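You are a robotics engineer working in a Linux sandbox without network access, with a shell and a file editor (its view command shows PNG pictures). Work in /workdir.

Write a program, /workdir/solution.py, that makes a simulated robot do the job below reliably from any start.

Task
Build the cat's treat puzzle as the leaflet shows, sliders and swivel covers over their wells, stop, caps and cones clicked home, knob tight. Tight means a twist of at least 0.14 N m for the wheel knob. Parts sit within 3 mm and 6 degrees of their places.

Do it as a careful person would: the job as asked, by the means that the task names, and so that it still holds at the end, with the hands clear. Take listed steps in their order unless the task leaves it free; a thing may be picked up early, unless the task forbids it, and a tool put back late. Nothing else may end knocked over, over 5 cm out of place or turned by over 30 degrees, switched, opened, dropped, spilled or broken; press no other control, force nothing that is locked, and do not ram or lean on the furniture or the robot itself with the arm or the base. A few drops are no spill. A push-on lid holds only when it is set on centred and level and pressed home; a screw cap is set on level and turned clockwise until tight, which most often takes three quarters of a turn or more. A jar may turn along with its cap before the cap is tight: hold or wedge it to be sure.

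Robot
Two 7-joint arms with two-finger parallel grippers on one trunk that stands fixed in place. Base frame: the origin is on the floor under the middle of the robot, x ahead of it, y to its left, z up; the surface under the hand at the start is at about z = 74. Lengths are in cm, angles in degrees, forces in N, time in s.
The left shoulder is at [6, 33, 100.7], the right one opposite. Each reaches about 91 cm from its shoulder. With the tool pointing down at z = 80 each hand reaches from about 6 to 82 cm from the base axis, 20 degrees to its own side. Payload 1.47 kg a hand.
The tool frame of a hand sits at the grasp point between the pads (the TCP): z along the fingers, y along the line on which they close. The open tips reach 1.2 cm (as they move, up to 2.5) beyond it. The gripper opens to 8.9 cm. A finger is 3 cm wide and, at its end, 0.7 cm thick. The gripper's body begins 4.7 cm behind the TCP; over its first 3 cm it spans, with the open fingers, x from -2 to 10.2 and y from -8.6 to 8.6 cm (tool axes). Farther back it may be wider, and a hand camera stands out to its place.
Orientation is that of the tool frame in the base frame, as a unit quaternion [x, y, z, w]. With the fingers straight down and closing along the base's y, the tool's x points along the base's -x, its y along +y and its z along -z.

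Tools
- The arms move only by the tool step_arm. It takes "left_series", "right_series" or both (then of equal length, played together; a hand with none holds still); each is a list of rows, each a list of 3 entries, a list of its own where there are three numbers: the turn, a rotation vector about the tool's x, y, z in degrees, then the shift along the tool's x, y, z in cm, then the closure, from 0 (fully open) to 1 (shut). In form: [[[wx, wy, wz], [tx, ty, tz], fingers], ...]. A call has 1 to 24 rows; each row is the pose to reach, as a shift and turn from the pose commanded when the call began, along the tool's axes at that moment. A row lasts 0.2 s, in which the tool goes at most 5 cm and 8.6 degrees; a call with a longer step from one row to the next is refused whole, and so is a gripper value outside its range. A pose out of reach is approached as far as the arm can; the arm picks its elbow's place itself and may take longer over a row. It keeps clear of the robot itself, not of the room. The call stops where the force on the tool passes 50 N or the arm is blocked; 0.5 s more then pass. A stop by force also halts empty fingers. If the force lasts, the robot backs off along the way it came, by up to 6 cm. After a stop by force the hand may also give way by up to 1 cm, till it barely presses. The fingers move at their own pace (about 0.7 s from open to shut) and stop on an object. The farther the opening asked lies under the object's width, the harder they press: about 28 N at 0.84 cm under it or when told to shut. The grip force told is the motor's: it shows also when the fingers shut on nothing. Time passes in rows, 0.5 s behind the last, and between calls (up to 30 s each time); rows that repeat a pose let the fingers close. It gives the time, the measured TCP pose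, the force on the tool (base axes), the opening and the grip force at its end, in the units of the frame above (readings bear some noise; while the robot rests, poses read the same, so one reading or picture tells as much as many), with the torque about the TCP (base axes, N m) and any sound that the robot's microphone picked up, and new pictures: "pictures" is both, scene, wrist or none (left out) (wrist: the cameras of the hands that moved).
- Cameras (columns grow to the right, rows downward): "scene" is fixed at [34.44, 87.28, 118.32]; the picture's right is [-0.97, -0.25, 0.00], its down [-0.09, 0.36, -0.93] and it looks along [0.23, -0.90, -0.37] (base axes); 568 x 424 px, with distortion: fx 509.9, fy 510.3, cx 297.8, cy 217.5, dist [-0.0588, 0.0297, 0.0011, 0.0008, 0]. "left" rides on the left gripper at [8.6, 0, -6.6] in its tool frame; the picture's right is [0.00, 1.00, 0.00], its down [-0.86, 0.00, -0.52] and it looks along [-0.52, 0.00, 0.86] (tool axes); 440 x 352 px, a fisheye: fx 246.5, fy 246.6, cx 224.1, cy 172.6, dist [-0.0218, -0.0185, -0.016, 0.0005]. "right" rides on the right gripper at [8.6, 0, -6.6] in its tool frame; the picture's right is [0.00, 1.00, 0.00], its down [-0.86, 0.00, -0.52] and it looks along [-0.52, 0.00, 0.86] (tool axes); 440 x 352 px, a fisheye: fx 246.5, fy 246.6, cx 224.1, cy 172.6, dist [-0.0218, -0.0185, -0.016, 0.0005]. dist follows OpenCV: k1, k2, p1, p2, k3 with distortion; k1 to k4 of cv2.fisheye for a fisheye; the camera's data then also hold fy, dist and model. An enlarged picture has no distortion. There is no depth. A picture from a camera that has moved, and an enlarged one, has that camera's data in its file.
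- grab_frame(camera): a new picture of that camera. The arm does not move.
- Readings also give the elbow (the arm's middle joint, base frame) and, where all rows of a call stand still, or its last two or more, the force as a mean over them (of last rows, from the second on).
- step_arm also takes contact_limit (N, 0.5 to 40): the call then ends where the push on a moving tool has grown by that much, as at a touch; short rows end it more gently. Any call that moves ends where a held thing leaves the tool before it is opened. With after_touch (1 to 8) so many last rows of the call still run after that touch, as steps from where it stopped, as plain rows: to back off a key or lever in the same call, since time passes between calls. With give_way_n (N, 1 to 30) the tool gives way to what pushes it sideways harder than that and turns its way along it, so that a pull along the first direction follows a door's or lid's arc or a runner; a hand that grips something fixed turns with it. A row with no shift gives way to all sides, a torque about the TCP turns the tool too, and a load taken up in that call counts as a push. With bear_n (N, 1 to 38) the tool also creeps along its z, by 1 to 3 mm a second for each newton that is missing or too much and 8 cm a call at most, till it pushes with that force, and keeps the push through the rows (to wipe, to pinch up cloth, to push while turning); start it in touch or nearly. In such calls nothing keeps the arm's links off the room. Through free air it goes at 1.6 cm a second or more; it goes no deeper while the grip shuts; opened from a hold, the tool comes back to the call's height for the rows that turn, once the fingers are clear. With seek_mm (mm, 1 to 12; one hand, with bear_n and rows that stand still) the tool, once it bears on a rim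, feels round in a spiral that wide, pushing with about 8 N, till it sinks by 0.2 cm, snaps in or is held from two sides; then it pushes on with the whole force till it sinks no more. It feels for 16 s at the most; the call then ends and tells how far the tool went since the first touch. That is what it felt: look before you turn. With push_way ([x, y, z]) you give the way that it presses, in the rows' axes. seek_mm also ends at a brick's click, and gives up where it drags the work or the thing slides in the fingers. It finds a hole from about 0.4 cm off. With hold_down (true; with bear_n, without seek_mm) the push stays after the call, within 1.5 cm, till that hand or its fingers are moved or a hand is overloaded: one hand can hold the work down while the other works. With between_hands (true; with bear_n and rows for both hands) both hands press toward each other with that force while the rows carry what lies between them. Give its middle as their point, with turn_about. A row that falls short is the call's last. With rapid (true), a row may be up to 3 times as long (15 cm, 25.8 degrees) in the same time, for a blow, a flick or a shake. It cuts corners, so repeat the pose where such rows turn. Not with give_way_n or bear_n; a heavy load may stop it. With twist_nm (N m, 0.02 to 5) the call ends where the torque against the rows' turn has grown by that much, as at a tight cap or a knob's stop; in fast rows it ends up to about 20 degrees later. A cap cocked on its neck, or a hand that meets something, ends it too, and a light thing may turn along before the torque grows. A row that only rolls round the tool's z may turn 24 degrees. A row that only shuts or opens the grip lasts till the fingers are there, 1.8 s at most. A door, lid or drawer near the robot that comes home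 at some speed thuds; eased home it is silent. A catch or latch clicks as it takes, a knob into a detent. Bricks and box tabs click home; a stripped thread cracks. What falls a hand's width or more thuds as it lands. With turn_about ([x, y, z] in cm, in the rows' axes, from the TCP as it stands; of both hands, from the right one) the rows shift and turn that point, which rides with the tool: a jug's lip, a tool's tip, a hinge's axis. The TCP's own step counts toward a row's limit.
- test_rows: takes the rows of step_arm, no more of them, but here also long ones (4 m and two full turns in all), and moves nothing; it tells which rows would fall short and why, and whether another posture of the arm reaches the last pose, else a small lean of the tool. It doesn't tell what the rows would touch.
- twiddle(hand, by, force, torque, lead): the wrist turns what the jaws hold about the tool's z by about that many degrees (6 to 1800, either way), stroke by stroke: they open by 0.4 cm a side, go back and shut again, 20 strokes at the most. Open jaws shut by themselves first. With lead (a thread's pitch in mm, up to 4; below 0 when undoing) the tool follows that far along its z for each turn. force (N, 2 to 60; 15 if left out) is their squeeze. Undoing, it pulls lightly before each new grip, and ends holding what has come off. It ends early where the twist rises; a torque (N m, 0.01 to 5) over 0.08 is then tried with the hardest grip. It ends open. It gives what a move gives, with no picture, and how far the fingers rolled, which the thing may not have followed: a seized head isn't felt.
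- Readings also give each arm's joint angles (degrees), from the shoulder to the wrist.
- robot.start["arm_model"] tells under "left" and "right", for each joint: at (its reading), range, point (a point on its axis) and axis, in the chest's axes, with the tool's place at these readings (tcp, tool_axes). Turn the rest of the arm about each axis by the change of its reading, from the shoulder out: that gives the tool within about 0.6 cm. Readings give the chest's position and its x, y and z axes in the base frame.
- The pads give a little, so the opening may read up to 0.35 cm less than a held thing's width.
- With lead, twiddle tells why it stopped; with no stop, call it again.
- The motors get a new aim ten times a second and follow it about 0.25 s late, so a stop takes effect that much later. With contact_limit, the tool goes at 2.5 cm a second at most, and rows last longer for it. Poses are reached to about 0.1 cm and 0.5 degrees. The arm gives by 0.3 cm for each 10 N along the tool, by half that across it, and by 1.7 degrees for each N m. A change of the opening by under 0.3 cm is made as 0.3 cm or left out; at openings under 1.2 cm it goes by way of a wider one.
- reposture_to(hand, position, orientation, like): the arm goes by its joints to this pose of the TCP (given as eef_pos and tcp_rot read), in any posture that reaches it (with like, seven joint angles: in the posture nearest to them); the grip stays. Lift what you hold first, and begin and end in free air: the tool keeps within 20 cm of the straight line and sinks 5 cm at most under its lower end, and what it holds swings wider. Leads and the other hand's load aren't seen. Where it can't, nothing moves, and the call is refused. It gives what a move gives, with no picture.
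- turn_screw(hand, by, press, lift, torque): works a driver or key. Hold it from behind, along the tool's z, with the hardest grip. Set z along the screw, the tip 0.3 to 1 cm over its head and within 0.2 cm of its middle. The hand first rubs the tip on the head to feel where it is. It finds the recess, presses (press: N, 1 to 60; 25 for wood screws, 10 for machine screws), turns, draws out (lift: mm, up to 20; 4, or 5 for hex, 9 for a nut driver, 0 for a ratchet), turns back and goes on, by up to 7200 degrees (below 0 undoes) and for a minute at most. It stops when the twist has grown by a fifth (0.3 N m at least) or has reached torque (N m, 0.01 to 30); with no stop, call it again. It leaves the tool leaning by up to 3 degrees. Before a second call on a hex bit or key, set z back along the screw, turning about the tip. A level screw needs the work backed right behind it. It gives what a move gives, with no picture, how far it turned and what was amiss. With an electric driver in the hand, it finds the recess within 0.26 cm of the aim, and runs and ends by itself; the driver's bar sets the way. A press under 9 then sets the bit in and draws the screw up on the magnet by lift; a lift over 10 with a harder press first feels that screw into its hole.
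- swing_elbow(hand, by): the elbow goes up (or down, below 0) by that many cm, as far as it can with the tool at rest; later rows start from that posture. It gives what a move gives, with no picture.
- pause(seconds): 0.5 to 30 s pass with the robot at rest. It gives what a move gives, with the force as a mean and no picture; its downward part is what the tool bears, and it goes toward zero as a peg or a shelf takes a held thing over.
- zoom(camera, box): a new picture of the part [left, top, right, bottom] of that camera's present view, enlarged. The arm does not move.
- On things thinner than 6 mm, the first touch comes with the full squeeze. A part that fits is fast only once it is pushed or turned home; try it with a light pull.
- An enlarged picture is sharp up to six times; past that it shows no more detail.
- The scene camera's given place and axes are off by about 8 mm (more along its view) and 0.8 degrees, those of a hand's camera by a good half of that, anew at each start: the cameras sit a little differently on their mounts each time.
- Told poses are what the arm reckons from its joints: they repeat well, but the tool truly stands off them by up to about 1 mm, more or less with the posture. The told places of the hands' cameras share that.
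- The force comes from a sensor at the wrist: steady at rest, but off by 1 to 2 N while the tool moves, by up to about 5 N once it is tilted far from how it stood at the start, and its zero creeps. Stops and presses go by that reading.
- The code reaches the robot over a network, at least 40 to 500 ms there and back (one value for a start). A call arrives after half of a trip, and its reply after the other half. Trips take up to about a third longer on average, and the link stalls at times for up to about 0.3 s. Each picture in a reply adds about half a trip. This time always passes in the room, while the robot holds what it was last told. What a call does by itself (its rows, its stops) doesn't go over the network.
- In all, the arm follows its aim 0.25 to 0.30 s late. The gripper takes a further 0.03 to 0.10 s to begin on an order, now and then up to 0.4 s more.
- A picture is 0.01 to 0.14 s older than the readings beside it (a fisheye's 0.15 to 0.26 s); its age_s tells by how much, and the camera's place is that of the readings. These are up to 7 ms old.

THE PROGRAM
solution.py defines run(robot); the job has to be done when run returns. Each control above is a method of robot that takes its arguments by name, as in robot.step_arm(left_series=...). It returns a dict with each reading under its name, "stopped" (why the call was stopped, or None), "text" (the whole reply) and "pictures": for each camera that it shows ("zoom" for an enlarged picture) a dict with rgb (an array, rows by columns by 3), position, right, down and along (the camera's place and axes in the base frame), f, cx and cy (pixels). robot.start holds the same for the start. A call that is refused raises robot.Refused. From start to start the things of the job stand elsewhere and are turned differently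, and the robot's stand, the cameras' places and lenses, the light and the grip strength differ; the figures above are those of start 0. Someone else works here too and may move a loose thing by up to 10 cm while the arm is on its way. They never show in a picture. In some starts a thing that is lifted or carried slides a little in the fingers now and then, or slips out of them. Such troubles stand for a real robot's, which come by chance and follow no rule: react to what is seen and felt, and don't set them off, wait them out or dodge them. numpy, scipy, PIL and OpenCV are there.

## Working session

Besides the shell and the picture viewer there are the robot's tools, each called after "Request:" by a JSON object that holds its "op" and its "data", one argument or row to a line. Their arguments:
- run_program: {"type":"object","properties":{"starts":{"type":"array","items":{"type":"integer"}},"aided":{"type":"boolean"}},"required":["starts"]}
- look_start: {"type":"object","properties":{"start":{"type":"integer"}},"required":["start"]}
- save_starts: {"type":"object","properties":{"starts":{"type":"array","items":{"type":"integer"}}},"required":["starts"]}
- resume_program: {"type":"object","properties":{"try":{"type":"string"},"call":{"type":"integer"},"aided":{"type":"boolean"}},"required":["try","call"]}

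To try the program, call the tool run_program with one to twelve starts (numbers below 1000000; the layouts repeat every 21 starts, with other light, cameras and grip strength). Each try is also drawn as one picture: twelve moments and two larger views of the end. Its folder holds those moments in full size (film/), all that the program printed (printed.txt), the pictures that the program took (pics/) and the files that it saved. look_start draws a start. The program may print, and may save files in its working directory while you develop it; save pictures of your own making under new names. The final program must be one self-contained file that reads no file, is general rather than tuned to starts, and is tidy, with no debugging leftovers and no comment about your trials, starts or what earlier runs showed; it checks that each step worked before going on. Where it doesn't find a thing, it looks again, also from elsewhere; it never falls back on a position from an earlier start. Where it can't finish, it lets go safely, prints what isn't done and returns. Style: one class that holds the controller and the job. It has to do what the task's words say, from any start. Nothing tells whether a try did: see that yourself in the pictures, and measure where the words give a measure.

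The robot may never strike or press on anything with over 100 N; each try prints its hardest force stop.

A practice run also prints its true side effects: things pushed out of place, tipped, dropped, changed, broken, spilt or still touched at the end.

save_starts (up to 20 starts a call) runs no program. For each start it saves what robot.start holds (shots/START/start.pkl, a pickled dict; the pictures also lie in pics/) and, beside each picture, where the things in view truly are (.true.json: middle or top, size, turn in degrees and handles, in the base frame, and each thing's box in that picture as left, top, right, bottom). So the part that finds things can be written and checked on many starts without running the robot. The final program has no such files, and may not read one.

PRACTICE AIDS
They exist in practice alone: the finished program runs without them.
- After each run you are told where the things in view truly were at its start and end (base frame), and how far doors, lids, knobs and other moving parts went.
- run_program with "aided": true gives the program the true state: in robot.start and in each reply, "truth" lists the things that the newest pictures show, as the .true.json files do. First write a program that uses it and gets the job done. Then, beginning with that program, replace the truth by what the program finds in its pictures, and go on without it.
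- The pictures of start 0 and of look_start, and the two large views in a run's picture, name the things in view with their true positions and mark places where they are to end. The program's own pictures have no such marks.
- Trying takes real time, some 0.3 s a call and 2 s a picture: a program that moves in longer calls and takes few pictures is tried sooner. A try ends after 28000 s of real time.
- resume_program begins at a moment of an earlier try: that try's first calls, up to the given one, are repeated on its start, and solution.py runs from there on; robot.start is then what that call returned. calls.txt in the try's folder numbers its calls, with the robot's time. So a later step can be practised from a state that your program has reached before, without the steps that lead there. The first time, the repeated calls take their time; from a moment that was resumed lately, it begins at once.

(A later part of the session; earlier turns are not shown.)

```bash
cd /workdir; cat dev/job.py
```

```text
class PuzzleBuilder:
    """The controller and the job. A step that meets with trouble raises RuntimeError and is begun anew."""

    def __init__(self, robot):
        self.robot = robot
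        self.troubles = (RuntimeError, ValueError, LookupError, cv2.error, robot.Refused)
        self.state = dict(robot.start)
        self.closure = {hand: 0.0 for hand in HANDS}
        self.shoulder = {hand: np.array(self.state["chest position"]) + robot.start["arm_model"][hand]["point"][1] for hand in HANDS}
        self.mount = {hand: np.eye(4) for hand in HANDS}
        self.lens = {hand: make_view(robot.start["pictures"][hand], self.tool(hand), FULL_GAP, np.eye(4)) for hand in HANDS}
        self.wood = {hand: table_colour([self.lens[hand]]) for hand in HANDS}
        self.table_z = TABLE_Z
        self.board = None  # its pose
        self.bare = None  # chart of the table top
        self.strangers = None  # chart of the heights of all that is not part of the kit
        self.loose = []  # parts with their poses in the base frame
        self.fitted = []  # parts with their poses on the board
        self.held = None  # the part in a hand, with its pose in the tool's frame
        self.missing = None  # a part that is not where it was last known to be
        self.ghosts = []  # supposed parts that a close look did not bear out
        self.aim = None  # the hand at work and the pose that it last made for
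        self.bad_aims = []  # those of this step that led to trouble
        self.clicked = False

    # ------------------------------------------------------------ moving

    def call(self, name, **arguments):
        reply = getattr(self.robot, name)(**arguments)
        self.state.update(reply)
        self.clicked |= any("snap" in line or "click" in line for line in reply["text"].splitlines() if "heard" in line)
        return reply

    def force(self, hand):
        return np.array(self.state[hand + "_contact_force"])

    def torque(self, hand, point):
        """The torque on the tool about a point (N m)."""
        return self.state[hand + "_torque"] + np.cross(self.tool(hand)[:3, 3] - point, self.force(hand)) / 100

    def tool(self, hand):
        return rigid(self.state[hand + "_eef_pos"], Rotation.from_quat(self.state[hand + "_tcp_rot"]).as_matrix())

    def gap(self, hand):
        return float(np.clip(self.state[hand + "_finger_gap"], 0, FULL_GAP))

    def nearest_hand(self, point):
        return min(HANDS, key=lambda hand: norm(point - self.shoulder[hand]))

    def bearing(self, hand, point):
        return azimuth(np.asarray(point)[:2] - self.shoulder[hand][:2])

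    def between(self, hand, start, end, step=4.6, turn=8.0):
        """Evenly spaced poses up to `end`, turning the way round that keeps the wrist off its limit."""
        bearings = [self.bearing(hand, pose[:3, 3]) for pose in (start, end)]
        headings = [bearing + wrap(heading_of(pose) - bearing) for bearing, pose in zip(bearings, (start, end))]
        first, last = (Rotation.from_matrix(rot("z", -heading) @ pose[:3, :3]) for heading, pose in zip(headings, (start, end)))
        lean, swing, shift = (first.inv() * last).as_rotvec(), headings[1] - headings[0], end[:3, 3] - start[:3, 3]
        count = max(1, int(np.ceil(max(norm(shift) / step, np.hypot(swing, np.degrees(norm(lean))) / turn))))
        return [rigid(start[:3, 3] + shift * t, rot("z", headings[0] + swing * t) @ (first * Rotation.from_rotvec(lean * t)).as_matrix())
                for t in np.arange(1, count + 1) / count]

    def rows(self, hand, origin, poses):
        steps = [inv(origin) @ pose for pose in poses]
        return [[Rotation.from_matrix(step[:3, :3]).as_rotvec(degrees=True).tolist(), step[:3, 3].tolist(), self.closure[hand]] for step in steps]

    def play(self, hand, poses, **options):
        """Go through the poses, one a row, until they end or something stops the arm; give why it stopped, if it did."""
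        origin = self.tool(hand)
        for first in range(0, len(poses), 24):
            batch = poses[first:first + 24]
            stopped = self.call("step_arm", **{hand + "_series": self.rows(hand, origin, batch)}, **options)["stopped"]
            if stopped:
                return stopped
            origin = batch[-1]
        return None

    def path(self, hand, targets, step=4.6, settle=1):
        poses = [pose for start, end in zip((self.tool(hand), *targets), targets) for pose in self.between(hand, start, end, step)]
        return poses + poses[-1:] * settle

    def move(self, hand, *targets, step=4.6, settle=1, **options):
        return self.play(hand, self.path(hand, targets, step, settle), **options)

    def sweep(self, hand, *targets, **options):
        """Make a long move in legs; an elbow that swings out sideways, toward the room, is brought up again after each."""
        poses, shoulder = self.path(hand, targets), self.shoulder[hand]
        while poses:
            leg = list(takewhile(lambda pose: pose[:3, 2] @ poses[0][:3, 2] > 0.95, poses))
            stopped, poses = self.move(hand, *leg, settle=0, **options), poses[len(leg):]
            if stopped:
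                return stopped
            sideways = rot("z", self.bearing(hand, wrist_of(self.tool(hand), shoulder)))[:, 1]
            if abs((self.state[hand + "_elbow"] - shoulder) @ sideways) > 10:
                self.call("swing_elbow", hand=hand, by=20)
        return None

    def shift(self, hand, way, **options):
        return self.move(hand, rigid(way) @ self.tool(hand), settle=0, **options)

    def swing(self, hand, point, degrees, way, **options):
        """Turn the tool about the upright line through a point while it shifts."""
        count = 1 + int(max(abs(degrees) / 7.5, norm(way) / 0.5))
        return self.play(hand, [rigid(way * t) @ swung(self.tool(hand), point, degrees * t) for t in np.arange(1, count + 1) / count], **options)

    def set_gap(self, hand, gap, rows=3):
        self.closure[hand] = float(np.clip(1 - gap / FULL_GAP, 0, 1))
        if rows:
            self.play(hand, [self.tool(hand)] * rows)

    def headroom(self, hand, room, pose):
        """The hand's clearance at a pose, with the fingers as wide as they are or are about to be."""
        return clearance(room, pose, max(self.gap(hand), FULL_GAP * (1 - self.closure[hand])), self.shoulder[hand])

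    def over_everything(self, hand, room, waypoints):
        """The way along the waypoints, lifted just enough to keep the hand and what it holds clear, and its greatest lift."""
        poses = waypoints[:1] + [pose for ends in zip(waypoints, waypoints[1:]) for pose in self.between(hand, *ends, 1.5, 4)]
        lifts = np.array([-self.headroom(hand, room, pose) for pose in poses]).clip(0)
        if self.held:
            points = np.array([apply(pose @ self.held.pose, self.held.kind.shape.points[::3]) for pose in poses])
            lifts = np.maximum(lifts, (look_up(room.near, points) - points[..., 2]).max(1))
        apart = np.abs(np.subtract.outer(*[np.arange(len(poses))] * 2))
        lifts = (lifts - 1.2 * (apart - 1).clip(0)).max(1)
        kept = sorted({*range(0, len(poses), 2), len(poses) - 1})
        return [raised(poses[i], lifts[i]) for i in kept if i or lifts[0] > 0], lifts.max()

    def cross_to(self, hand, target):
        """Go to a pose over everything in the way, round what is tall, and feeling the way where it is narrow; tell whether the tool got there."""
        start, shoulder = self.tool(hand), self.shoulder[hand]
        for margin in (*MARGINS, MARGINS[0]):
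            room = self.room(margin=margin)
            if all(self.headroom(hand, room, raised(pose, 3)) > 0 for pose in (start, target)):
                break
        room.near = np.maximum(room.far + 0.9, self.table_z + 3.2)
        worst = max(self.between(hand, start, target), key=lambda pose: strain(pose, shoulder))
        plumb = rigid(worst[:3, 3], hand_turn(heading_of(worst), 0))  # turning with leaning fingers can flip the wrist over
        via = [plumb] * int(strain(worst, shoulder) > 4 + max(strain(pose, shoulder) for pose in (start, plumb, target)))
        way, lift = self.over_everything(hand, room, [start, *via, target])
        if lift > 8:
            inner = [rigid((shoulder - pose[:3, 3]) * [0.2, 0.2, 0]) @ pose for pose in (start, target)]
            detour, lower_lift = self.over_everything(hand, room, [start, *inner, target])
            way = detour if lower_lift < lift - 2 else way
        stopped = self.sweep(hand, *way, target, **({"contact_limit": 7} if margin < MARGINS[0] else {}))
        if stopped:
            raise RuntimeError(f"the {hand} arm was {stopped}")
        return norm(self.tool(hand)[:3, 3] - target[:3, 3]) < 0.5 and angle_between(self.tool(hand), target) < 2

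    def travel(self, hand, target):
        """Go to a pose with the other arm parked; an arm that has wound itself up starts afresh from its own parking place."""
        self.aim = Record(hand=hand, tool=target)
        self.park(HANDS[hand == "left"])
        _, _, upper_roll, _, fore_roll, wrist_bend, _ = self.state[hand + "_joint angles"]
        if not self.held and (wrist_bend < 5 or abs(fore_roll) > 75 or abs(upper_roll) > 70):
            self.park(hand)
        if not self.cross_to(hand, target) or not self.held and self.state[hand + "_joint angles"][5] < -10:
            self.park(hand)
            if not self.cross_to(hand, target):
                raise RuntimeError(f"the {hand} arm does not get there")

    def park(self, hand):
        """Bring a hand high up to its own side, with the elbow up."""
        tool, spot = self.tool(hand), rigid((36, 40 * SIDE[hand], self.table_z + 34), hand_turn(0, 0))
        if norm(tool[:3, 3] - spot[:3, 3]) < 1:
            return
        if self.strangers is not None:
            inward = (self.shoulder[hand] - tool[:3, 3]) * [1, 1, 0]
            pull = inward * max(0, 1 - 60 / norm(inward))
            clear = raised(tool, max(0, self.table_z + 13 - tool[2, 3]))
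            self.sweep(hand, clear, rigid(pull + UP * max(0, self.table_z + 24 - clear[2, 3])) @ clear, spot)
        for out, up, heading in product((0, 10), (0, 8), (0, 60, -60)):
            with suppress(self.robot.Refused):
                self.call("reposture_to", hand=hand, position=(spot[:3, 3] + (out, 0, up)).tolist(),
                          orientation=Rotation.from_matrix(hand_turn(heading, 0)).as_quat().tolist(), like=[0, -10, 0, 125, 0, 60, 0])
                break
        if norm(self.tool(hand)[:3, 3] - spot[:3, 3]) > 1:
            self.move(hand, spot)

    # ------------------------------------------------------------ looking

    def view(self, hand, picture):
        tool = self.tool(hand)
        view = make_view({**picture, "position": apply(tool, CAMERA)}, tool, self.gap(hand), self.mount[hand])
        view.table = self.wood[hand]
        return view

    def wide_view(self, hand):
        return self.view(hand, self.call("grab_frame", camera=hand)["pictures"][hand])

    def close_view(self, hand, point, radius):
        """An enlarged picture of the ball of that radius round the point."""
        lens, tool = self.lens[hand], self.tool(hand)
        lens = remounted(Record(**{**vars(lens), "tool": tool, "told": tool @ inv(lens.tool) @ lens.told}), self.mount[hand])
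        half = np.clip(radius * pixels_per_cm(lens, point), 37, 170)
        middle = project(lens, point).clip(half, lens.size - 1 - half)
        corners = [int(c) for c in np.r_[middle - half, middle + half]]
        return self.view(hand, self.call("zoom", camera=hand, box=corners)["pictures"]["zoom"])

    def camera_pose(self, hand, point, twist, pitch):
        """The tool's pose that puts the camera at the point, or as near to it as the arm reaches."""
        point = np.array(point, float)
        inward = (self.shoulder[hand] - point) * [1, 1, 0]
        turn = hand_turn(self.bearing(hand, point) + twist, pitch)
        poses = [rigid(point + inward * share - turn @ CAMERA, turn) for share in np.arange(0, 0.5, 0.02)]
        return next((pose for pose in poses if stretch_of(pose, self.shoulder[hand]) < 61), poses[-1])

    def overview(self):
        """Views of the whole table from both hands."""
        views = {}
        for hand in HANDS:
            self.park(HANDS[hand == "left"])
            self.set_gap(hand, 0, rows=0)
            views[hand] = []
            stations = [(47, 34, 8), (60, 46, 25), (78, 31, 31), (70, 3, 25) if hand == "left" else (48, 4, 8)]
            for x, y, pitch in stations:
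                tool = self.tool(hand)
                target = self.camera_pose(hand, (x, y * SIDE[hand], self.table_z + 39), 0, pitch)
                self.move(hand, raised(tool, max(0, self.table_z + 24 - tool[2, 3])), target, settle=2)
                views[hand].append(self.wide_view(hand))
            self.wood[hand] = table_colour(views[hand])
            for view in views[hand]:
                view.table = self.wood[hand]
        return views

    def touch_table(self, hand):
        """Feel the table's height with the shut finger tips, at a bare place."""
        free = cv2.erode(self.bare, disc(5)) > 0
        x, y = GRID[free][norm(GRID[free] - (48, 26 * SIDE[hand]), axis=1).argmin()]
        over = tip_pose((x, y, self.table_z + 2), self.bearing(hand, (x, y)), 0, 0)
        self.move(hand, raised(over, 14), over)
        if self.move(hand, raised(over, -4), step=0.25, settle=0, contact_limit=3):
            height = self.tool(hand)[2, 3] - tip_depth(0)
        else:
            height = self.table_z
        self.move(hand, raised(over, 16))
        return height

    def calibrate(self, hand, views):
        """Find how the hand's camera sits on its mount, from views of the board at several angles."""
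        board_z = self.touch_table(hand) + BOARD_HEIGHT
        for _ in range(3):
            for twist, pitch in ((-75, 25), (-20, 5), (20, 15), (75, 25)):
                self.move(hand, self.camera_pose(hand, self.board[:3, 3] + UP * 26, twist, pitch), settle=2)
                views = views + [self.wide_view(hand)]
            mount, board, agreeing = solve_mount(views, self.board, board_z)
            if agreeing >= max(3, len(views) - 3):
                self.mount[hand], self.board = mount, board
                return board_z - BOARD_HEIGHT
            self.board, views = find_board(views[-2:]), []
        raise RuntimeError(f"the {hand} camera does not show the board well enough")

    def survey(self, sought=None):
        """Look over the whole table: the board, the loose parts and what else stands there."""
        views = self.overview()
        every = views["left"] + views["right"]
        self.board = raised(find_board(every), self.table_z - TABLE_Z)
        if self.strangers is None:
            self.bare, _ = table_charts(every, self.table_z)
            heights = []
            for hand in HANDS[::-1]:
                self.park(HANDS[hand == "left"])
< truncated lines 263-653 >
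... def roll():
            return self.torque(hand, self.held_pose()[:3, 3]) @ self.board[:3, 0]

        self.held.zero, unloaded = self.force(hand), roll()
        for _ in range(7):
            if self.push()[2] < 1.5:
                self.shift(hand, -UP * (left() + 0.7), step=0.2, contact_limit=4)
                aim = self.tool(hand)[:3, 3]
            self.check_hold()
            if self.push()[2] > step.kind.bears or left() < 0.22 and step.kind.form != "knob":
                break
            way = self.push() * [0.02, 0.02, 0] - UP * 0.2
            self.shift(hand, way)
            aim = aim + way
        beside = 100 * (roll() - unloaded) / max(self.push()[2], 3)
        if norm(self.push()) > 2:
            self.shift(hand, self.tool(hand)[:3, 3] - aim)
        return left() < 0.22, beside

    def insert(self, step, place):
        """Put the held part in at a pose on the board; if it does not go in, try off the rail that it met, or close by."""
        hand, height = self.held.hand, step.entry - place[2, 3] + 0.5
        self.travel(hand, self.board @ raised(place, height + 1.1) @ inv(self.held.pose))
        self.align(place, height)
        offset, lead = np.zeros(3), -AIM_SHORT * rot("z", heading_of(inv(self.board) @ self.tool(hand)))[:, 0]
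        for next_offset in 0.12 * np.array([(0, 0, 0), (0, 1, 0), (0, -1, 0), (1, 0, 0), (-1, 0, 0), (0, 0, 0)]):
            aim = rigid(offset + lead) @ place
            for _ in range(4):
                if self.align(aim, height) < 0.15:
                    break
            went_in, beside = self.lower(step, aim)
            if went_in:
                self.held.step = step
                return
            if step.kind.form == "cover":
                raise RuntimeError("the cover has met its pin and tipped in the fingers")
            on_rail = step.kind.form in ("slider", "stop") and abs(beside) > 1
            offset = np.array([next_offset[0], offset[1] - 0.09 * np.sign(beside), 0]) if on_rail else next_offset
            self.move(hand, self.board @ raised(rigid(offset + lead) @ place, height) @ inv(self.held.pose), step=0.5)
        raise RuntimeError(f"the {step.kind.name} does not go in")

    def grip_anew(self):
        """Let the held part settle on the board, and take it again."""
        self.set_gap(self.held.hand, self.held.width + RELEASE_GAP, rows=2)
        self.held.zero = self.force(self.held.hand)
        self.set_gap(self.held.hand, 0)
        self.check_hold()

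    def guide(self, step):
        """Move the held part along its track or about its pin to its place, flat on the board and giving way where it rubs."""
        hand, goal, slides = self.held.hand, self.board @ step.pose, step.kind.form == "slider"
        along, stuck = self.board[:3, 0] * slides, True
        for _ in range(10):
            if stuck:
                self.grip_anew()
            self.shift(hand, (self.push() - along * (self.push() @ along)) * GIVE - UP * 0.04 * stuck)
            pose = self.held_pose()
            way = along * (along @ (goal - pose)[:3, 3])
            turn = 0 if slides else wrap(azimuth(goal[:3, 0]) - azimuth(pose[:3, 0]))
            share = 1 / max(1, norm(way) / 5.5, abs(turn) / 15)
            stuck = bool(self.swing(hand, apply(pose, step.kind.pivot), turn * share, way * share, contact_limit=4.5))
            if share == 1 and not stuck:
                return
        raise RuntimeError(f"the {step.kind.name} sticks")

    def press(self, part):
        """Press a part from above with the shut finger tips, ever harder and without a sideways push, until it clicks."""
        hand, tool = part.hand, self.board @ part.pose @ part.hold
        over = tip_pose(apply(self.board @ part.step.pose, UP * (part.kind.height + 1)), heading_of(tool), pitch_of(tool), 0, inset=0.1)
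        if norm((self.tool(hand) - over)[:2, 3]) > 2:
            self.travel(hand, raised(over, 3))
        self.shift(hand, UP * max(0, over[2, 3] + 0.5 - self.tool(hand)[2, 3]))
        self.set_gap(hand, 0)
        self.move(hand, over)
        zero, sunk, self.clicked = self.force(hand), np.zeros(3), False
        down = -UP - 0.25 * rot("z", self.bearing(hand, over[:3, 3]))[:, 0]  # the arm gives outward as well as upward
        self.shift(hand, -UP * 1.5, step=0.15, contact_limit=4)
        for _ in range(12):
            push = self.force(hand) - zero
            if self.clicked or push[2] > 45.5:
                break
            way = push * [0.02, 0.02, 0] + down * min(0.5, (48 - push[2]) / 28)
            sunk += way
            if self.shift(hand, way, step=0.2):
                sunk[:] = 0
                break
        self.move(hand, rigid(-sunk) @ self.tool(hand), rigid(2 * UP - sunk) @ self.tool(hand), step=0.7)
        part.fast = self.clicked
        if not part.fast:
            raise RuntimeError(f"the {part.kind.name} does not click home")

    def stroke_ends(self, axis):
        """How far the hand can turn the held knob either way."""
        hand, room, start, shoulder = self.held.hand, self.room(), self.tool(self.held.hand), self.shoulder[self.held.hand]

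        def is_easy(pose):
            return strain(pose, shoulder) < 1.5 + 2 * strain(start, shoulder) and clearance(room, raised(pose, -0.9), 4, shoulder) > -0.3

        ends = []
        for way in (1, -1):
            poses = list(takewhile(is_easy, (swung(start, axis, way * angle) for angle in range(6, 73, 6))))
            while poses and "every row is in reach" not in self.call("test_rows", **{hand + "_series": self.rows(hand, start, poses)})["text"]:
                poses = poses[:-2]
            ends.append(6 * way * len(poses))
        return ends

    def screw(self):
        """Turn the held knob clockwise about its upright axis, stroke by stroke, until its twist shows that it is tight."""
        hand, centre = self.held.hand, self.held.pose[:3, 3] * [1, 0, 1]

        def axis():
            return apply(self.tool(hand), centre)

        first, last = self.stroke_ends(axis())
        self.held.zero, zero = self.force(hand), self.torque(hand, axis())[2]
        self.shift(hand, -UP * 0.12)
        angle, turned, twists = 0, 0, [0, 0]
        while turned < 9 * 360 and first > last:
            if angle <= last:
                self.set_gap(hand, self.held.width + 1, rows=2)
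                self.swing(hand, axis(), first - angle, np.zeros(3))
                angle, self.held.zero, zero = first, self.force(hand), self.torque(hand, axis())[2]
                self.set_gap(hand, 0)
            turn = min(angle - last, 30 if twists[-1] < 0.07 else max(1.5, 100 * (TIGHT + 0.03 - twists[-1])))
            push = self.push() * [1, 1, 0]
            relief = push * GIVE * max(0, 1 - 2 / (norm(push) + 1e-9))
            self.swing(hand, axis(), -turn, relief - UP * turn * THREAD_PITCH / 360)
            self.check_hold()
            angle, turned = angle - turn, turned + turn
            twists.append(self.torque(hand, axis())[2] - zero)
            if min(twists[-2:]) > TIGHT:
                self.clicked = True
                return
        raise RuntimeError("the knob does not get tight")

    def locate(self, view, part):
        """Measure a fitted part's pose on the board, and tell whether it shows there."""
        blockers = [(BOARD, self.board), *self.blockers(without=part)]
        height = part.step.pose[2, 3] + part.step.rests_at * (not part.fast)
        start = self.board @ flat(*part.pose[:2, 3], height, azimuth(part.pose[:3, 0]))
        sigma = (0.4, 0.4, 0.05 if part.fast else 0.3, 0.5, 0.5, 5)
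        result = refit(view, part.kind.shape, start, sigma, [(0, 0, -8), (0, 0, 8)], blockers=blockers, enough=0.7)
        if result.share > 0.45:
            part.pose = inv(self.board) @ result.pose
        return result.share > 0.45

    def look_at(self, part):
        """Measure a fitted part from near; if it is not there, see whether it has moved along its track or about its pin."""
        hand, kind, goal = part.hand, part.kind, part.step.pose
        self.set_gap(hand, 7, rows=0)
        self.stand_back(hand, self.board @ part.pose @ part.hold)
        close = self.close_view(hand, apply(self.board @ part.pose, kind.shape.centre), kind.shape.radius + 1.5)
        wide = self.wide_view(hand)
        self.see_board(hand, wide, close)
        if self.locate(close, part):
            return
        if part.fast and part.step.rests_at:  # what has clicked home stays there, even if it shows badly
            part.pose = rigid(goal[:3, 3], part.pose[:3, :3])
            return
        ways = {"slider": [flat(x, TRACK_Y, 0) for x in np.arange(-12, BAY_X + 0.5, 0.5)],
                "cover": [swung(goal, apply(goal, kind.pivot), turn) for turn in range(0, 360, 8)]}.get(kind.form, [goal])
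        matches = [colour_match(wide, kind, self.board @ pose, self.blockers(without=part)) for pose in ways]
        if max(matches) > 0.5:
            part.pose = ways[np.argmax(matches)]
        else:
            self.lose(part)
        raise RuntimeError(f"the {kind.name} is not where it was left")

    def take_again(self, part):
        """Take hold of a fitted part so that it can be brought to its place or turned."""
        pose = self.board @ part.pose
        ways = min(self.goals(part.step), key=lambda ways: angle_between(ways[0], pose))
        plan = self.transfer(part.kind, pose, [ways[part.kind.form == "slider":]], self.room(without=part))
        if not plan:
            raise RuntimeError(f"no hand can take the {part.kind.name} on the board")
        self.grasp(part, plan)
        self.held.step = part.step

    # ------------------------------------------------------------ the job

    def fetch(self, step):
        """Get a part for the step into a hand, upright and held so that it can go in, and give its pose on the board."""
        kind = step.kind
        for _ in range(8):
            if not any(part.kind is kind for part in self.loose):
                self.survey(sought=kind if self.strangers is not None else None)
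            parts = [part for part in self.loose if part.kind is kind]
            if not parts:
                self.ghosts = []
                break
            plan = self.pick(max(parts, key=lambda part: part.score + is_upright(part.pose) + 2 * look_up(self.under_board(), middle_of(part))), step)
            if plan.final:
                return inv(self.board) @ plan.end
            self.set_down(plan.end)
        raise RuntimeError(f"no {kind.name} could be fetched")

    def fitted_part(self, step):
        return next((part for part in self.fitted if part.step is step), None)

    def finish_held(self, step):
        if step.kind.form == "knob":
            self.screw()
        elif step.kind.form == "slider" or not is_in_place(step, inv(self.board) @ self.held_pose()) and step.kind.form == "cover":
            self.guide(step)
        self.release()

    def carry_out(self, step):
        """Fit a part and make it fast, then look at it and set it right until it sits as it should."""
        if not self.fitted_part(step):
            self.insert(step, self.fetch(step))
            self.finish_held(step)
            if not self.fitted_part(step).fast:
                self.press(self.fitted_part(step))
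        for _ in range(4):
            part = self.fitted_part(step)
            self.look_at(part)
            placed = is_in_place(step, part.pose)
            if placed and part.fast:
                return
            if step.kind.form in ("slider", "cover") or placed and step.kind.form == "knob":
                self.take_again(part)
                self.finish_held(step)
            elif placed:
                self.press(part)
        if step.kind.form not in ("slider", "cover") and not (part.fast and step.rests_at):
            self.lose(part)
        raise RuntimeError(f"the {step.kind.name} is not in its place")

    def let_go(self):
        """Get the hands empty and clear."""
        if self.held:
            self.call("pause", seconds=1)
            hand = self.held.hand
            if self.held.step:
                self.release()
            elif self.gap(hand) > 0.3 and self.lift(4) and self.gap(hand) > 0.3:
                self.put_aside()
            else:
                self.missing, self.held = Record(kind=self.held.kind, pose=self.held_pose()), None
        for hand in HANDS:
            if self.tool(hand)[2, 3] < self.table_z + 9:
                if self.closure[hand] == 1 and self.gap(hand) > 0.3:
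                    self.set_gap(hand, self.gap(hand) + RELEASE_GAP)
                self.shift(hand, UP * 4, step=1.5)

    def recover(self, step, thorough):
        """After a trouble, let go and look again at whatever may have changed."""
        aim = self.aim
        self.let_go()
        if self.strangers is None:
            return
        if aim and look_up(cv2.dilate(self.under_board(), disc(4)), aim.tool[:3, 3]) and not self.missing:
            self.look_over_board()
        if self.missing:
            self.look_round(self.missing.kind, middle_of(self.missing))
            thorough |= self.is_short_of(self.missing.kind)
            self.missing = None
        if thorough:
            self.survey(sought=step.kind)

    def do(self, step):
        """Carry out one step of the leaflet, beginning anew after each trouble; tell whether it is done."""
        self.bad_aims = []
        for attempt in range(10):
            try:
                if attempt:
                    self.recover(step, thorough=attempt == 5)
                self.carry_out(step)
                return True
            except self.troubles as trouble:
                print(f"Trouble with the {step.kind.name}: {trouble}.")
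                self.bad_aims += [self.aim] if self.aim else []
        return False

    def review(self):
        """Look over the built puzzle from above, and give the steps whose parts do not show in their places."""
        try:
            views = self.look_over_board()
            self.see_board(None, *views)
        except self.troubles:
            return STEPS
        parts = map(self.fitted_part, STEPS)
        return [part.step for part in parts if not (self.locate(views[int(part.step.pose[0, 3] > 0)], part) and is_in_place(part.step, part.pose))]

    def build(self):
        """Do the leaflet's steps in their order, check the whole and set it right, and end with the hands clear."""
        for hand in HANDS:
            self.park(hand)
        undone, doubtful = list(dropwhile(self.do, STEPS)), STEPS
        for _ in range(2):
            if doubtful and not undone:
                doubtful = self.review()
                undone = [step for step in doubtful if not self.do(step)]
        with suppress(*self.troubles):
            self.let_go()
        for hand in HANDS:
            self.park(hand)
        print("Not done: " + ", ".join(step.kind.name for step in undone) if undone else "The puzzle is built.")
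```

```bash
cd /workdir; sed -n 255,470p dev/job.py
```

```text
        views = self.overview()
        every = views["left"] + views["right"]
        self.board = raised(find_board(every), self.table_z - TABLE_Z)
        if self.strangers is None:
            self.bare, _ = table_charts(every, self.table_z)
            heights = []
            for hand in HANDS[::-1]:
                self.park(HANDS[hand == "left"])
                heights.append(self.calibrate(hand, views[hand]))
            self.table_z = np.mean(heights)
            every = [remounted(view, self.mount[hand]) for hand in HANDS for view in views[hand]]
        self.take_stock(every, sought)

    def under_board(self):
        return np.uint8(paint(np.zeros(FINE_SIZE), BOARD, self.board)[::2, ::2] > 0)

    def take_stock(self, views, sought):
        """Chart the table anew; parts of the kind that is `sought` may have tumbled."""
        self.board = fit(views, BOARD, self.board, (1, 1, 0.02, 0.01, 0.01, 2), COARSE, blockers=self.blockers()).pose
        bare, pale = table_charts(views, self.table_z)
        self.bare = filled(bare | cv2.dilate(self.under_board(), disc(1.5)))
        found = spots(views, KINDS.values(), self.table_z)
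        free = self.bare & (1 - self.under_board())
        self.loose = []
        candidates = [(kind, point) for kind, points in zip(KINDS.values(), found) for point in points[look_up(free, points) > 0][:kind.count + 3]]
        self.add_parts([examine(view, kind, point, self.table_z, kind.usual, [(BOARD, self.board), *self.blockers()])
                        for kind, point in candidates for view in nearest_views(views, point)[:2]])
        if sought:
            self.seek(views, sought, self.bare)
        self.strangers = self.table_z + stranger_heights(bare, pale, cv2.dilate(np.uint8(self.kit_heights()[::2, ::2] > 0), disc(2)))

    def is_possible(self, part, without=None):
        """Whether a part could rest so: on something, and not within the table, the board or a known part."""
        points = apply(part.pose, part.kind.shape.points)
        over_board = (np.abs(apply(inv(self.board), points)[:, :2]) < np.subtract(BOARD_HALF, 0.3)).all(1)
        lowest = (points[:, 2] - self.table_z - BOARD_HEIGHT * over_board).min()
        rivals = [other for other in self.known_parts() if other is not without]
        if lowest < -0.5 or any(norm(middle_of(part) - middle_of(other)) < (1.7 if other.kind.colour == part.kind.colour else 1.2) for other in rivals):
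            return False
        return lowest < 0.8 or (points[:, 2] - look_up(self.kit_heights(without), points)).min() < 0.8

    def make_out(self, kind, point, views, without=None):
        """A loose part near a point: resting on the table as the first view shows it, or else tumbled as all the views do."""
        best = examine(views[0], kind, point, self.table_z, kind.rests, [(BOARD, self.board), *self.blockers()])
        best.score *= self.is_possible(best, without)
        if best.score < 0.85 and len(views) > 1:
            alike = [(part.kind.shape, part.pose) for part in self.known_parts() if part.kind.colour == kind.colour and part is not without]
            others = examine_tumbled(views, kind, point, alike + [(BOARD, self.board)] * (kind.colour == "grey"), [without.pose] if without else [])
            better = sorted((other for other in others if other.score > best.score + 0.03), key=lambda other: -other.score)
            best = next((other for other in better if self.is_possible(other, without)), best)
            best.pose = raised(best.pose, max(0, self.table_z - apply(best.pose, kind.shape.corners)[:, 2].min()))
        best.views = views[-2:]
        return best

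    def known_parts(self):
        return self.loose + [Record(kind=part.kind, pose=self.board @ part.pose) for part in self.fitted]

    def add_parts(self, parts, enough=0.5):
        """Take the likeliest of the parts seen for real ones, as long as the kit has more of their kind."""
        for part in sorted(parts, key=lambda part: -part.score):
            doubts = sum(ghost.kind is part.kind and norm(middle_of(part) - middle_of(ghost)) < 1.7 for ghost in self.ghosts)
            if part.score > enough and self.is_short_of(part.kind) and self.is_possible(part) and doubts < 2:
                self.loose.append(part)

    def is_short_of(self, kind):
        return sum(part.kind is kind for part in self.loose + self.fitted) < kind.count

    def seek(self, views, kind, where, last=None):
        """Find the parts of a kind that are not accounted for, however they lie; one may be round where it was `last`."""
        on_board = self.under_board()
        taken = [middle_of(part) for part in self.known_parts() if part.kind.colour == kind.colour]
        rounds = [[point for point in spots(views, [kind], ground)[0] if look_up(chart, point) and all(norm((point - other)[:2]) > 1.3 for other in taken)]
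                  for ground, chart in ((self.table_z, where & (1 - on_board)), (self.board[2, 3], where & on_board))]
        rounds = [rounds[0][:kind.count + 3] + rounds[1][:kind.count + 3]]
        if last is not None:
            rounds.append([np.r_[last[:2], self.board[2, 3] + 1], *circle(*last[:2], self.board[2, 3] + 1, 6, 6)])
        for points in rounds:
            if self.is_short_of(kind):
                nearest = [(point, nearest_views(views, point)[:3]) for point in points]
                self.add_parts([self.make_out(kind, point, near[first:first + 2]) for point, near in nearest for first in range(len(near))], enough=0.62)

    def look_down(self, points, twists):
        """Wide views from high over the points."""
        hand, views = self.nearest_hand(np.mean(points, axis=0)), []
        self.set_gap(hand, 0, rows=0)
        for point, twist in zip(points, twists):
            pose = self.camera_pose(hand, (np.clip(point[0], 42, 72), point[1], self.table_z + 27), twist, np.clip(point[0] - 54, 20, 32))
            self.travel(hand, raised(pose, max(0, 2 - self.headroom(hand, self.room(), pose))))
            views.append(self.wide_view(hand))
        return views

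    def look_round(self, kind, point):
        """Look for a missing part near a point, from three sides, and chart the table round it anew if it is there."""
        views, count = self.look_down([point + (0, aside, 0) for aside in (-8, 0, 8)], (30, 0, -30)), len(self.loose)
        bare, _ = table_charts(views, self.table_z, dimmest=-1.5)
        self.seek(views, kind, (self.bare | filled(bare)) & (norm(GRID - point[:2], axis=2) < 25), last=point)
        for part in self.loose[count:]:
            distance = norm(GRID - middle_of(part)[:2], axis=2)
            free = (distance < 8) & (bare > 0) | (distance < kind.shape.radius + 1.5)
            self.strangers[free.repeat(2, 0).repeat(2, 1)] = self.table_z

    def look_over_board(self):
        """Find the board anew from above, and give the views of its two halves."""
        views = self.look_down([apply(self.board, (x, 0, 0)) for x in (-7, 7)], (0, 0))
        results = [fit(views, BOARD, guess, (1, 1, 0.02, 0.01, 0.01, 3), COARSE) for guess in (self.board, raised(find_board(views), self.table_z - TABLE_Z))]
        best = max(results, key=lambda result: result.share * result.seen)
        if best.share > 0.35:
            self.board = best.pose
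        else:
            self.survey()
        return views

    def blockers(self, hand=None, without=None):
        """The parts that may hide the board's edges."""
        parts = [(part.kind.shape, self.board @ part.pose) for part in self.fitted if part is not without]
        return parts + ([(self.held.kind.shape, self.held_pose())] if self.held and hand else [])

    def see_board(self, hand, *views):
        """Place the board anew, as it may have been pushed a little; the first view is a wide one."""
        def from_guess(guess):
            self.board = flat(*guess[:2, 3], self.table_z + BOARD_HEIGHT, azimuth(guess[:3, 0]))
            return fit(views, BOARD, self.board, (0.5, 0.5, 0.08, 0.1, 0.1, 2), blockers=self.blockers(hand))

        before = self.board
        best = from_guess(before)
        if best.share < 0.6:
            guesses = [best_shift(views[0], BOARD, before, 2.5, self.blockers(hand))[1], find_board(views[:1])]
            guesses = [fit(views[:1], BOARD, guess, (1, 1, 0.02, 0.01, 0.01, 3), COARSE).pose for guess in guesses]
            best = max([best, *(from_guess(guess @ flat(0, aside, 0)) for guess in guesses for aside in (0, -0.5, 0.5))], key=lambda result: result.share)
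        if best.share < 0.42 or norm((best.pose - before)[:2, 3]) > 3:
            self.board = before
            raise RuntimeError("the board is not where it was")
        self.board = best.pose

    def see_held(self, below=0.0):
        """Measure how the held part really sits in the fingers, from a close view that also shows what lies below it."""
        hand, shape, expected = self.held.hand, self.held.kind.shape, self.held_pose()
        view = self.close_view(hand, apply(expected, shape.centre) - UP * below / 2, shape.radius + 1.5)
        turns = [(0, 0, -6), (0, 0, 6), (0, -8, 0), (0, 8, 0)]
        best = refit(view, shape, expected, (0.3, 0.1, 0.2, 1, 3, 3), turns, (0.3, 0.6, 0.9), view.tool[:3, :3], enough=0.85)
        if best.share < 0.35:
            raise RuntimeError(f"the {self.held.kind.name} does not sit in the fingers as it should")
        self.held.pose = inv(view.tool) @ best.pose
        return view

    # ------------------------------------------------------------ planning

    def kit_heights(self, without=None):
        heights = paint(np.zeros(FINE_SIZE, np.float32), BOARD, self.board)
        for shape, pose in self.blockers(without=without) + [(part.kind.shape, part.pose) for part in self.loose if part is not without]:
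            paint(heights, shape, pose)
        return heights

    def room(self, without=None, margin=MARGINS[0]):
        return make_room(np.maximum(self.strangers, self.kit_heights(without)), margin)

    def effort(self, hand, tools):
        """The arm's strain at tool poses, with a surcharge for a change of hands and near poses that led to trouble."""
        cost = strain(tools, self.shoulder[hand]) + 0.3 * bool(self.aim and self.aim.hand != hand)
        for aim in self.bad_aims:
            apart = norm((tools - aim.tool)[..., :2, 3], axis=-1) ** 2 / 60 + ((tools - aim.tool)[..., :3, :3] ** 2).sum((-1, -2)) / 0.3
            cost = cost + 4 * np.exp(-apart) * (aim.hand == hand)
        return cost

    def transfer(self, kind, pose, ends, room, cramped=False):
        """The easiest way for one hand to take a part from its pose to one of the ends (each a list of poses), or None."""
        ways, ends, play = holds(kind, pose, ends[0][0], cramped), np.array(ends), RELEASE_GAP if cramped else APPROACH_GAP
        if not ways:
            return None
        tools = np.array([way.tool for way in ways])
        blind = {"slider": np.abs(tools[:, 0, 1]), "stop": np.abs(tools[:, 0, 1]), "cover": (1 - tools[:, 1, 0]) / 2}
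        own = np.array([way.cost for way in ways]) + 0.8 * blind.get(kind.form, 0)
        costs = np.array([(self.effort(hand, pose @ tools) + own)[:, None] + 1.3 * self.effort(hand, ends @ tools[:, None, None]).max(2)
                          for hand in HANDS])
        can_take = {}
        for index in np.argsort(costs, axis=None)[:np.isfinite(costs).sum()]:
            side, number, end = np.unravel_index(index, costs.shape)
            way, shoulder = ways[number], self.shoulder[HANDS[side]]
            if (side, number) not in can_take:
                can_take[side, number] = clearance(room, pose @ way.tool, way.width + play, shoulder) > 0
            passed = (raised(place, way.fall) @ way.tool for place in ends[end])
            if can_take[side, number] and all(clearance(room, tool, way.width + RELEASE_GAP, shoulder) > 0 for tool in passed):
                return Record(cost=costs[side, number, end], hand=HANDS[side], hold=way.tool, width=way.width, play=play,
                              start=pose, end=raised(ends[end][0], way.fall), final=False)
        return None

    def free_spots(self, room, *poses):
        """Bare places on the table, the handiest first for a part that comes from and goes to these poses."""
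        free = (cv2.dilate(room.far, disc(3.5)) < self.table_z + 0.5) & (cv2.erode(self.bare, disc(5)) > 0)
        places = GRID[::10, ::10][free[::10, ::10]]
        cost = 0
        for pose in poses:
            efforts = []
            for shoulder in self.shoulder.values():
                out = norm(places - shoulder[:2], axis=1)
                efforts.append((out - 54).clip(0) / 2 + (42 - out).clip(0) / 2 + max(0, norm(pose[:2, 3] - shoulder[:2]) - 72))
            cost = cost + np.min(efforts, axis=0) + norm(places - pose[:2, 3], axis=1) / 10
        return [flat(x, y, self.table_z) for x, y in places[np.argsort(cost)]]

    def goals(self, step):
        """The poses in which a part may go in, each with those that it then passes."""
        passed = {"slider": [flat(BAY_X, TRACK_Y, 0), step.pose], "knob": [step.pose @ flat(0, 0, 0, turn) for turn in (0, -22, 22)]}
        return [[self.board @ pose @ flat(0, 0, 0, turn) for pose in passed.get(step.kind.form, [step.pose])]
                for turn in np.arange(0, 360, step.kind.period or 15)]

    def route(self, part, step):
        """The next move for a part: to the board if a hand can, else to a place and pose from where it goes on."""
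        kind, room, goals = part.kind, self.room(without=part), self.goals(step)
        direct = tilt_of(part.pose) < 8 and part.pose[2, 3] < self.table_z + 0.9 and self.transfer(kind, part.pose, goals, room)
        if direct:
            direct.final = True
            if direct.cost < 12:
                return direct

        def turned(spot, rest):
            return [[spot @ flat(0, 0, 0, turn) @ rest] for turn in range(0, 360, 15)]
```

```bash
cd /workdir; sed -n 470,656p dev/job.py
```

```text
            return [[spot @ flat(0, 0, 0, turn) @ rest] for turn in range(0, 360, 15)]

        places, rest = self.free_spots(room, part.pose, goals[0][0]), settled(kind, part.pose)
        plans, head_down = [(direct.cost - 10, direct)] if direct else [], tilt_of(rest) > 170
        spins = range(0, 360, 90 if kind.period else 45) if head_down else [0]
        for spot in [] if head_down else places[:24]:
            first = self.transfer(kind, part.pose, turned(spot, righted(kind, rest)), room)
            second = first and (self.transfer(kind, first.end, goals, room) if tilt_of(first.end) < 8 else first)
            plans += [(first.cost + second.cost, first)] if second else []
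            if len(plans) == 4:
                break
        if not is_upright(rest) and min([cost for cost, _ in plans], default=np.inf) > 26:
            for spot, spin in product(places[:3], spins):
                lying = resting(kind.shape, 125 if kind.period else 90, spin) if head_down else rest
                for ends in turned(spot, lying)[::2]:
                    first = self.transfer(kind, part.pose, [ends], room)
                    second = first and self.transfer(kind, ends[0], turned(spot, righted(kind, lying)), room)
                    plans += [(first.cost + second.cost + 8, first)] if second else []
        for margin in MARGINS:
            if not plans or margin == MARGINS[0] and not is_upright(rest) and min(cost for cost, _ in plans) > 50:
                room = self.room(without=part, margin=margin)
                room.near = room.heights
                firsts = (self.transfer(kind, part.pose, turned(spot, settled(kind, part.pose, spin)), room, cramped=True)
                          for spot, spin in product(places[:2], spins))
                plans += [(first.cost + 45, first) for first in firsts if first and first.cost < 60]
        if not plans:
            self.doubt(part)
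            raise RuntimeError(f"no hand can take the {kind.name} where it lies")
        return min(plans, key=lambda entry: entry[0])[1]

    # ------------------------------------------------------------ handling a part

    def stand_back(self, hand, tool):
        """Go to where the camera has a free view of what lies between the fingers at that pose."""
        turns = [hand_turn(heading_of(tool), np.clip(pitch_of(tool), 0, 50))]
        turns += [hand_turn(self.bearing(hand, tool[:3, 3]), pitch) for pitch in range(0, 51, 10)]
        poses, room = [rigid(tool[:3, 3], turn) @ rigid((0, 0, -back)) for turn in turns for back in (6.5, 10, 14)], self.room()
        self.travel(hand, min(poses, key=lambda pose: max(62.5, stretch_of(pose, self.shoulder[hand])) - min(0, self.headroom(hand, room, pose))))

    def inspect(self, hand, part):
        """Measure a loose part's pose from near, and which end of a drum is up."""
        kind, point = part.kind, middle_of(part)
        view = self.close_view(hand, point, kind.shape.radius + 1.2)
        seen = self.make_out(kind, point, [view, *part.views], without=part)
        if seen.score < 0.62:
            self.doubt(part)
            raise RuntimeError(f"the {kind.name} is not where it was")
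        if kind.hole and (shows_hole(view, kind, seen.pose) if is_upright(seen.pose) else seen.pose[:3, 2] @ part.pose[:3, 2] < 0):
            seen.pose = seen.pose @ rigid(UP * kind.height, rot("y", 180))
        part.pose, part.score = seen.pose, seen.score

    def forget(self, part):
        self.loose, self.fitted = ([other for other in parts if other is not part] for parts in (self.loose, self.fitted))

    def lose(self, part):
        """Note that a part has to be looked for, round the place where it was."""
        on_board = any(other is part for other in self.fitted)
        self.missing = Record(kind=part.kind, pose=self.board @ part.pose if on_board else part.pose)
        self.forget(part)

    def doubt(self, part):
        """Give up on a loose part for now; a place where that has happened twice is passed over."""
        self.ghosts.append(part)
        self.lose(part)

    def grasp(self, part, plan):
        hand, tool = plan.hand, plan.start @ plan.hold
        self.set_gap(hand, plan.width + plan.play, rows=2 * (plan.play < APPROACH_GAP))
        self.travel(hand, raised(tool, 4))
        part.views = []
        if self.move(hand, tool, contact_limit=6):
            raise RuntimeError(f"the fingers met something over the {part.kind.name}")
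        self.set_gap(hand, 0, rows=4)
        if not -0.45 < self.gap(hand) - plan.width < 0.25:
            raise RuntimeError(f"the fingers did not close on the {part.kind.name}")
        self.forget(part)
        self.held = Record(kind=part.kind, hand=hand, width=plan.width, pose=inv(plan.hold), lay=plan.start, step=None, zero=None)
        self.clicked = False

    def pick(self, part, step):
        """Take a loose part in the hold that its next move needs, and give the plan for that move."""
        plan = self.route(part, step)
        for _ in range(3):
            hand, tool = plan.hand, plan.start @ plan.hold
            self.set_gap(hand, plan.width + 2 * APPROACH_GAP, rows=0)
            self.stand_back(hand, tool)
            self.inspect(hand, part)
            plan = self.route(part, step)
            if plan.hand == hand and norm((plan.start @ plan.hold - tool)[:3, 3]) < 3.5:
                break
        self.grasp(part, plan)
        if not self.lift(1.5):
            raise RuntimeError(f"the {part.kind.name} does not come free")
        self.check_hold()
        return plan

    def lift(self, height):
        """Raise what the fingers hold and tell whether it came free; if it keeps dragging at the hand, go back."""
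        hand, start = self.held.hand, self.tool(self.held.hand)
        if all(self.move(hand, raised(start, height), step=0.25, settle=0, contact_limit=5) for _ in range(3)):
            self.move(hand, start)
            return False
        return True

    def check_hold(self):
        if abs(self.gap(self.held.hand) - self.held.width) > 0.6:
            raise RuntimeError(f"the {self.held.kind.name} has slipped from the fingers")

    def held_pose(self):
        return self.tool(self.held.hand) @ self.held.pose

    def push(self):
        """The force on the held part."""
        return self.force(self.held.hand) - self.held.zero

    def release(self):
        """Open the fingers, note where the part is left, and rise clear."""
        held, pose, self.held = self.held, self.held_pose(), None
        if held.step:
            self.fitted.append(Record(kind=held.kind, pose=inv(self.board) @ pose, step=held.step, hand=held.hand,
                                      hold=inv(held.pose), fast=self.clicked or not held.step.rests_at))
        else:
            self.loose.append(Record(kind=held.kind, pose=pose, score=1.0, views=[]))
        self.set_gap(held.hand, held.width + RELEASE_GAP)
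        self.shift(held.hand, UP * 4, step=1.5)

    def set_down(self, end, by_sight=True):
        """Put the held part on the table, to be taken anew."""
        hand = self.held.hand
        self.travel(hand, raised(end, 3.5) @ inv(self.held.pose))
        self.check_hold()
        if by_sight:
            self.see_held()
        self.move(hand, raised(end, 0.8) @ inv(self.held.pose), settle=0, contact_limit=5)
        self.move(hand, raised(end, -0.6) @ inv(self.held.pose), step=0.15, settle=0, contact_limit=3)
        self.check_hold()
        if (self.held_pose() - end)[2, 3] > (1.2 if by_sight else 3):
            in_the_way = norm(GRID - end[:2, 3], axis=2).repeat(2, 0).repeat(2, 1) < 4
            self.strangers[in_the_way] = self.strangers[in_the_way].clip(self.table_z + 3, None)
            raise RuntimeError(f"something lies where the {self.held.kind.name} was to be put down")
        self.release()

    def put_aside(self):
        """Put the held part on a free place, the same way up as it lay before."""
        hand, held, room = self.held.hand, self.held, self.room()
        held.width, rest = self.gap(hand), settled(held.kind, held.lay)
        ends = np.array([spot @ flat(0, 0, 0, turn) @ rest for spot in self.free_spots(room, self.tool(hand))[:40] for turn in range(0, 360, 30)])
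        costs = self.effort(hand, ends @ inv(held.pose)) + np.arange(len(ends)) / 100
        for end in ends[np.argsort(costs)[:np.isfinite(costs).sum()]]:
            if clearance(room, raised(end, 1) @ inv(held.pose), held.width + RELEASE_GAP, self.shoulder[hand]) > 0:
                return self.set_down(end, by_sight=False)
        raise RuntimeError(f"there is no room to put the {held.kind.name} down")

    # ------------------------------------------------------------ fitting a part

    def align(self, place, height):
        """Look at the held part and the board, bring the one to that height over a pose on the other, and give by how much it was off."""
        hand, corners = self.held.hand, self.held.kind.shape.corners
        self.check_hold()
        close = self.see_held(height)
        self.see_board(hand, self.wide_view(hand), close)
        goal = self.board @ raised(place, height)
        room = self.room()
        room.near = room.heights
        if clearance(room, self.board @ place @ inv(self.held.pose), self.held.width + RELEASE_GAP, self.shoulder[hand]) < -0.35:
            raise RuntimeError(f"the fingers would be in the way of the {self.held.kind.name}")
        miss = norm((apply(goal, corners) - apply(self.held_pose(), corners))[:, :2], axis=1).max()
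        if miss > 1.5:
            self.travel(hand, raised(goal, 1) @ inv(self.held.pose))
        elif self.move(hand, goal @ inv(self.held.pose), contact_limit=8):
            raise RuntimeError(f"something is in the way of the {self.held.kind.name}")
        return miss

    def lower(self, step, place):
        """Lower the held part onto a pose on the board, giving way sideways where it catches.

        Gives whether it went in, and how far beside its middle (along the board's y) it met the board.
        """
        hand = self.held.hand

        def left():
            return (inv(self.board) @ self.held_pose())[2, 3] - place[2, 3] - step.rests_at

        def roll():
            return self.torque(hand, self.held_pose()[:3, 3]) @ self.board[:3, 0]

        self.held.zero, unloaded = self.force(hand), roll()
```

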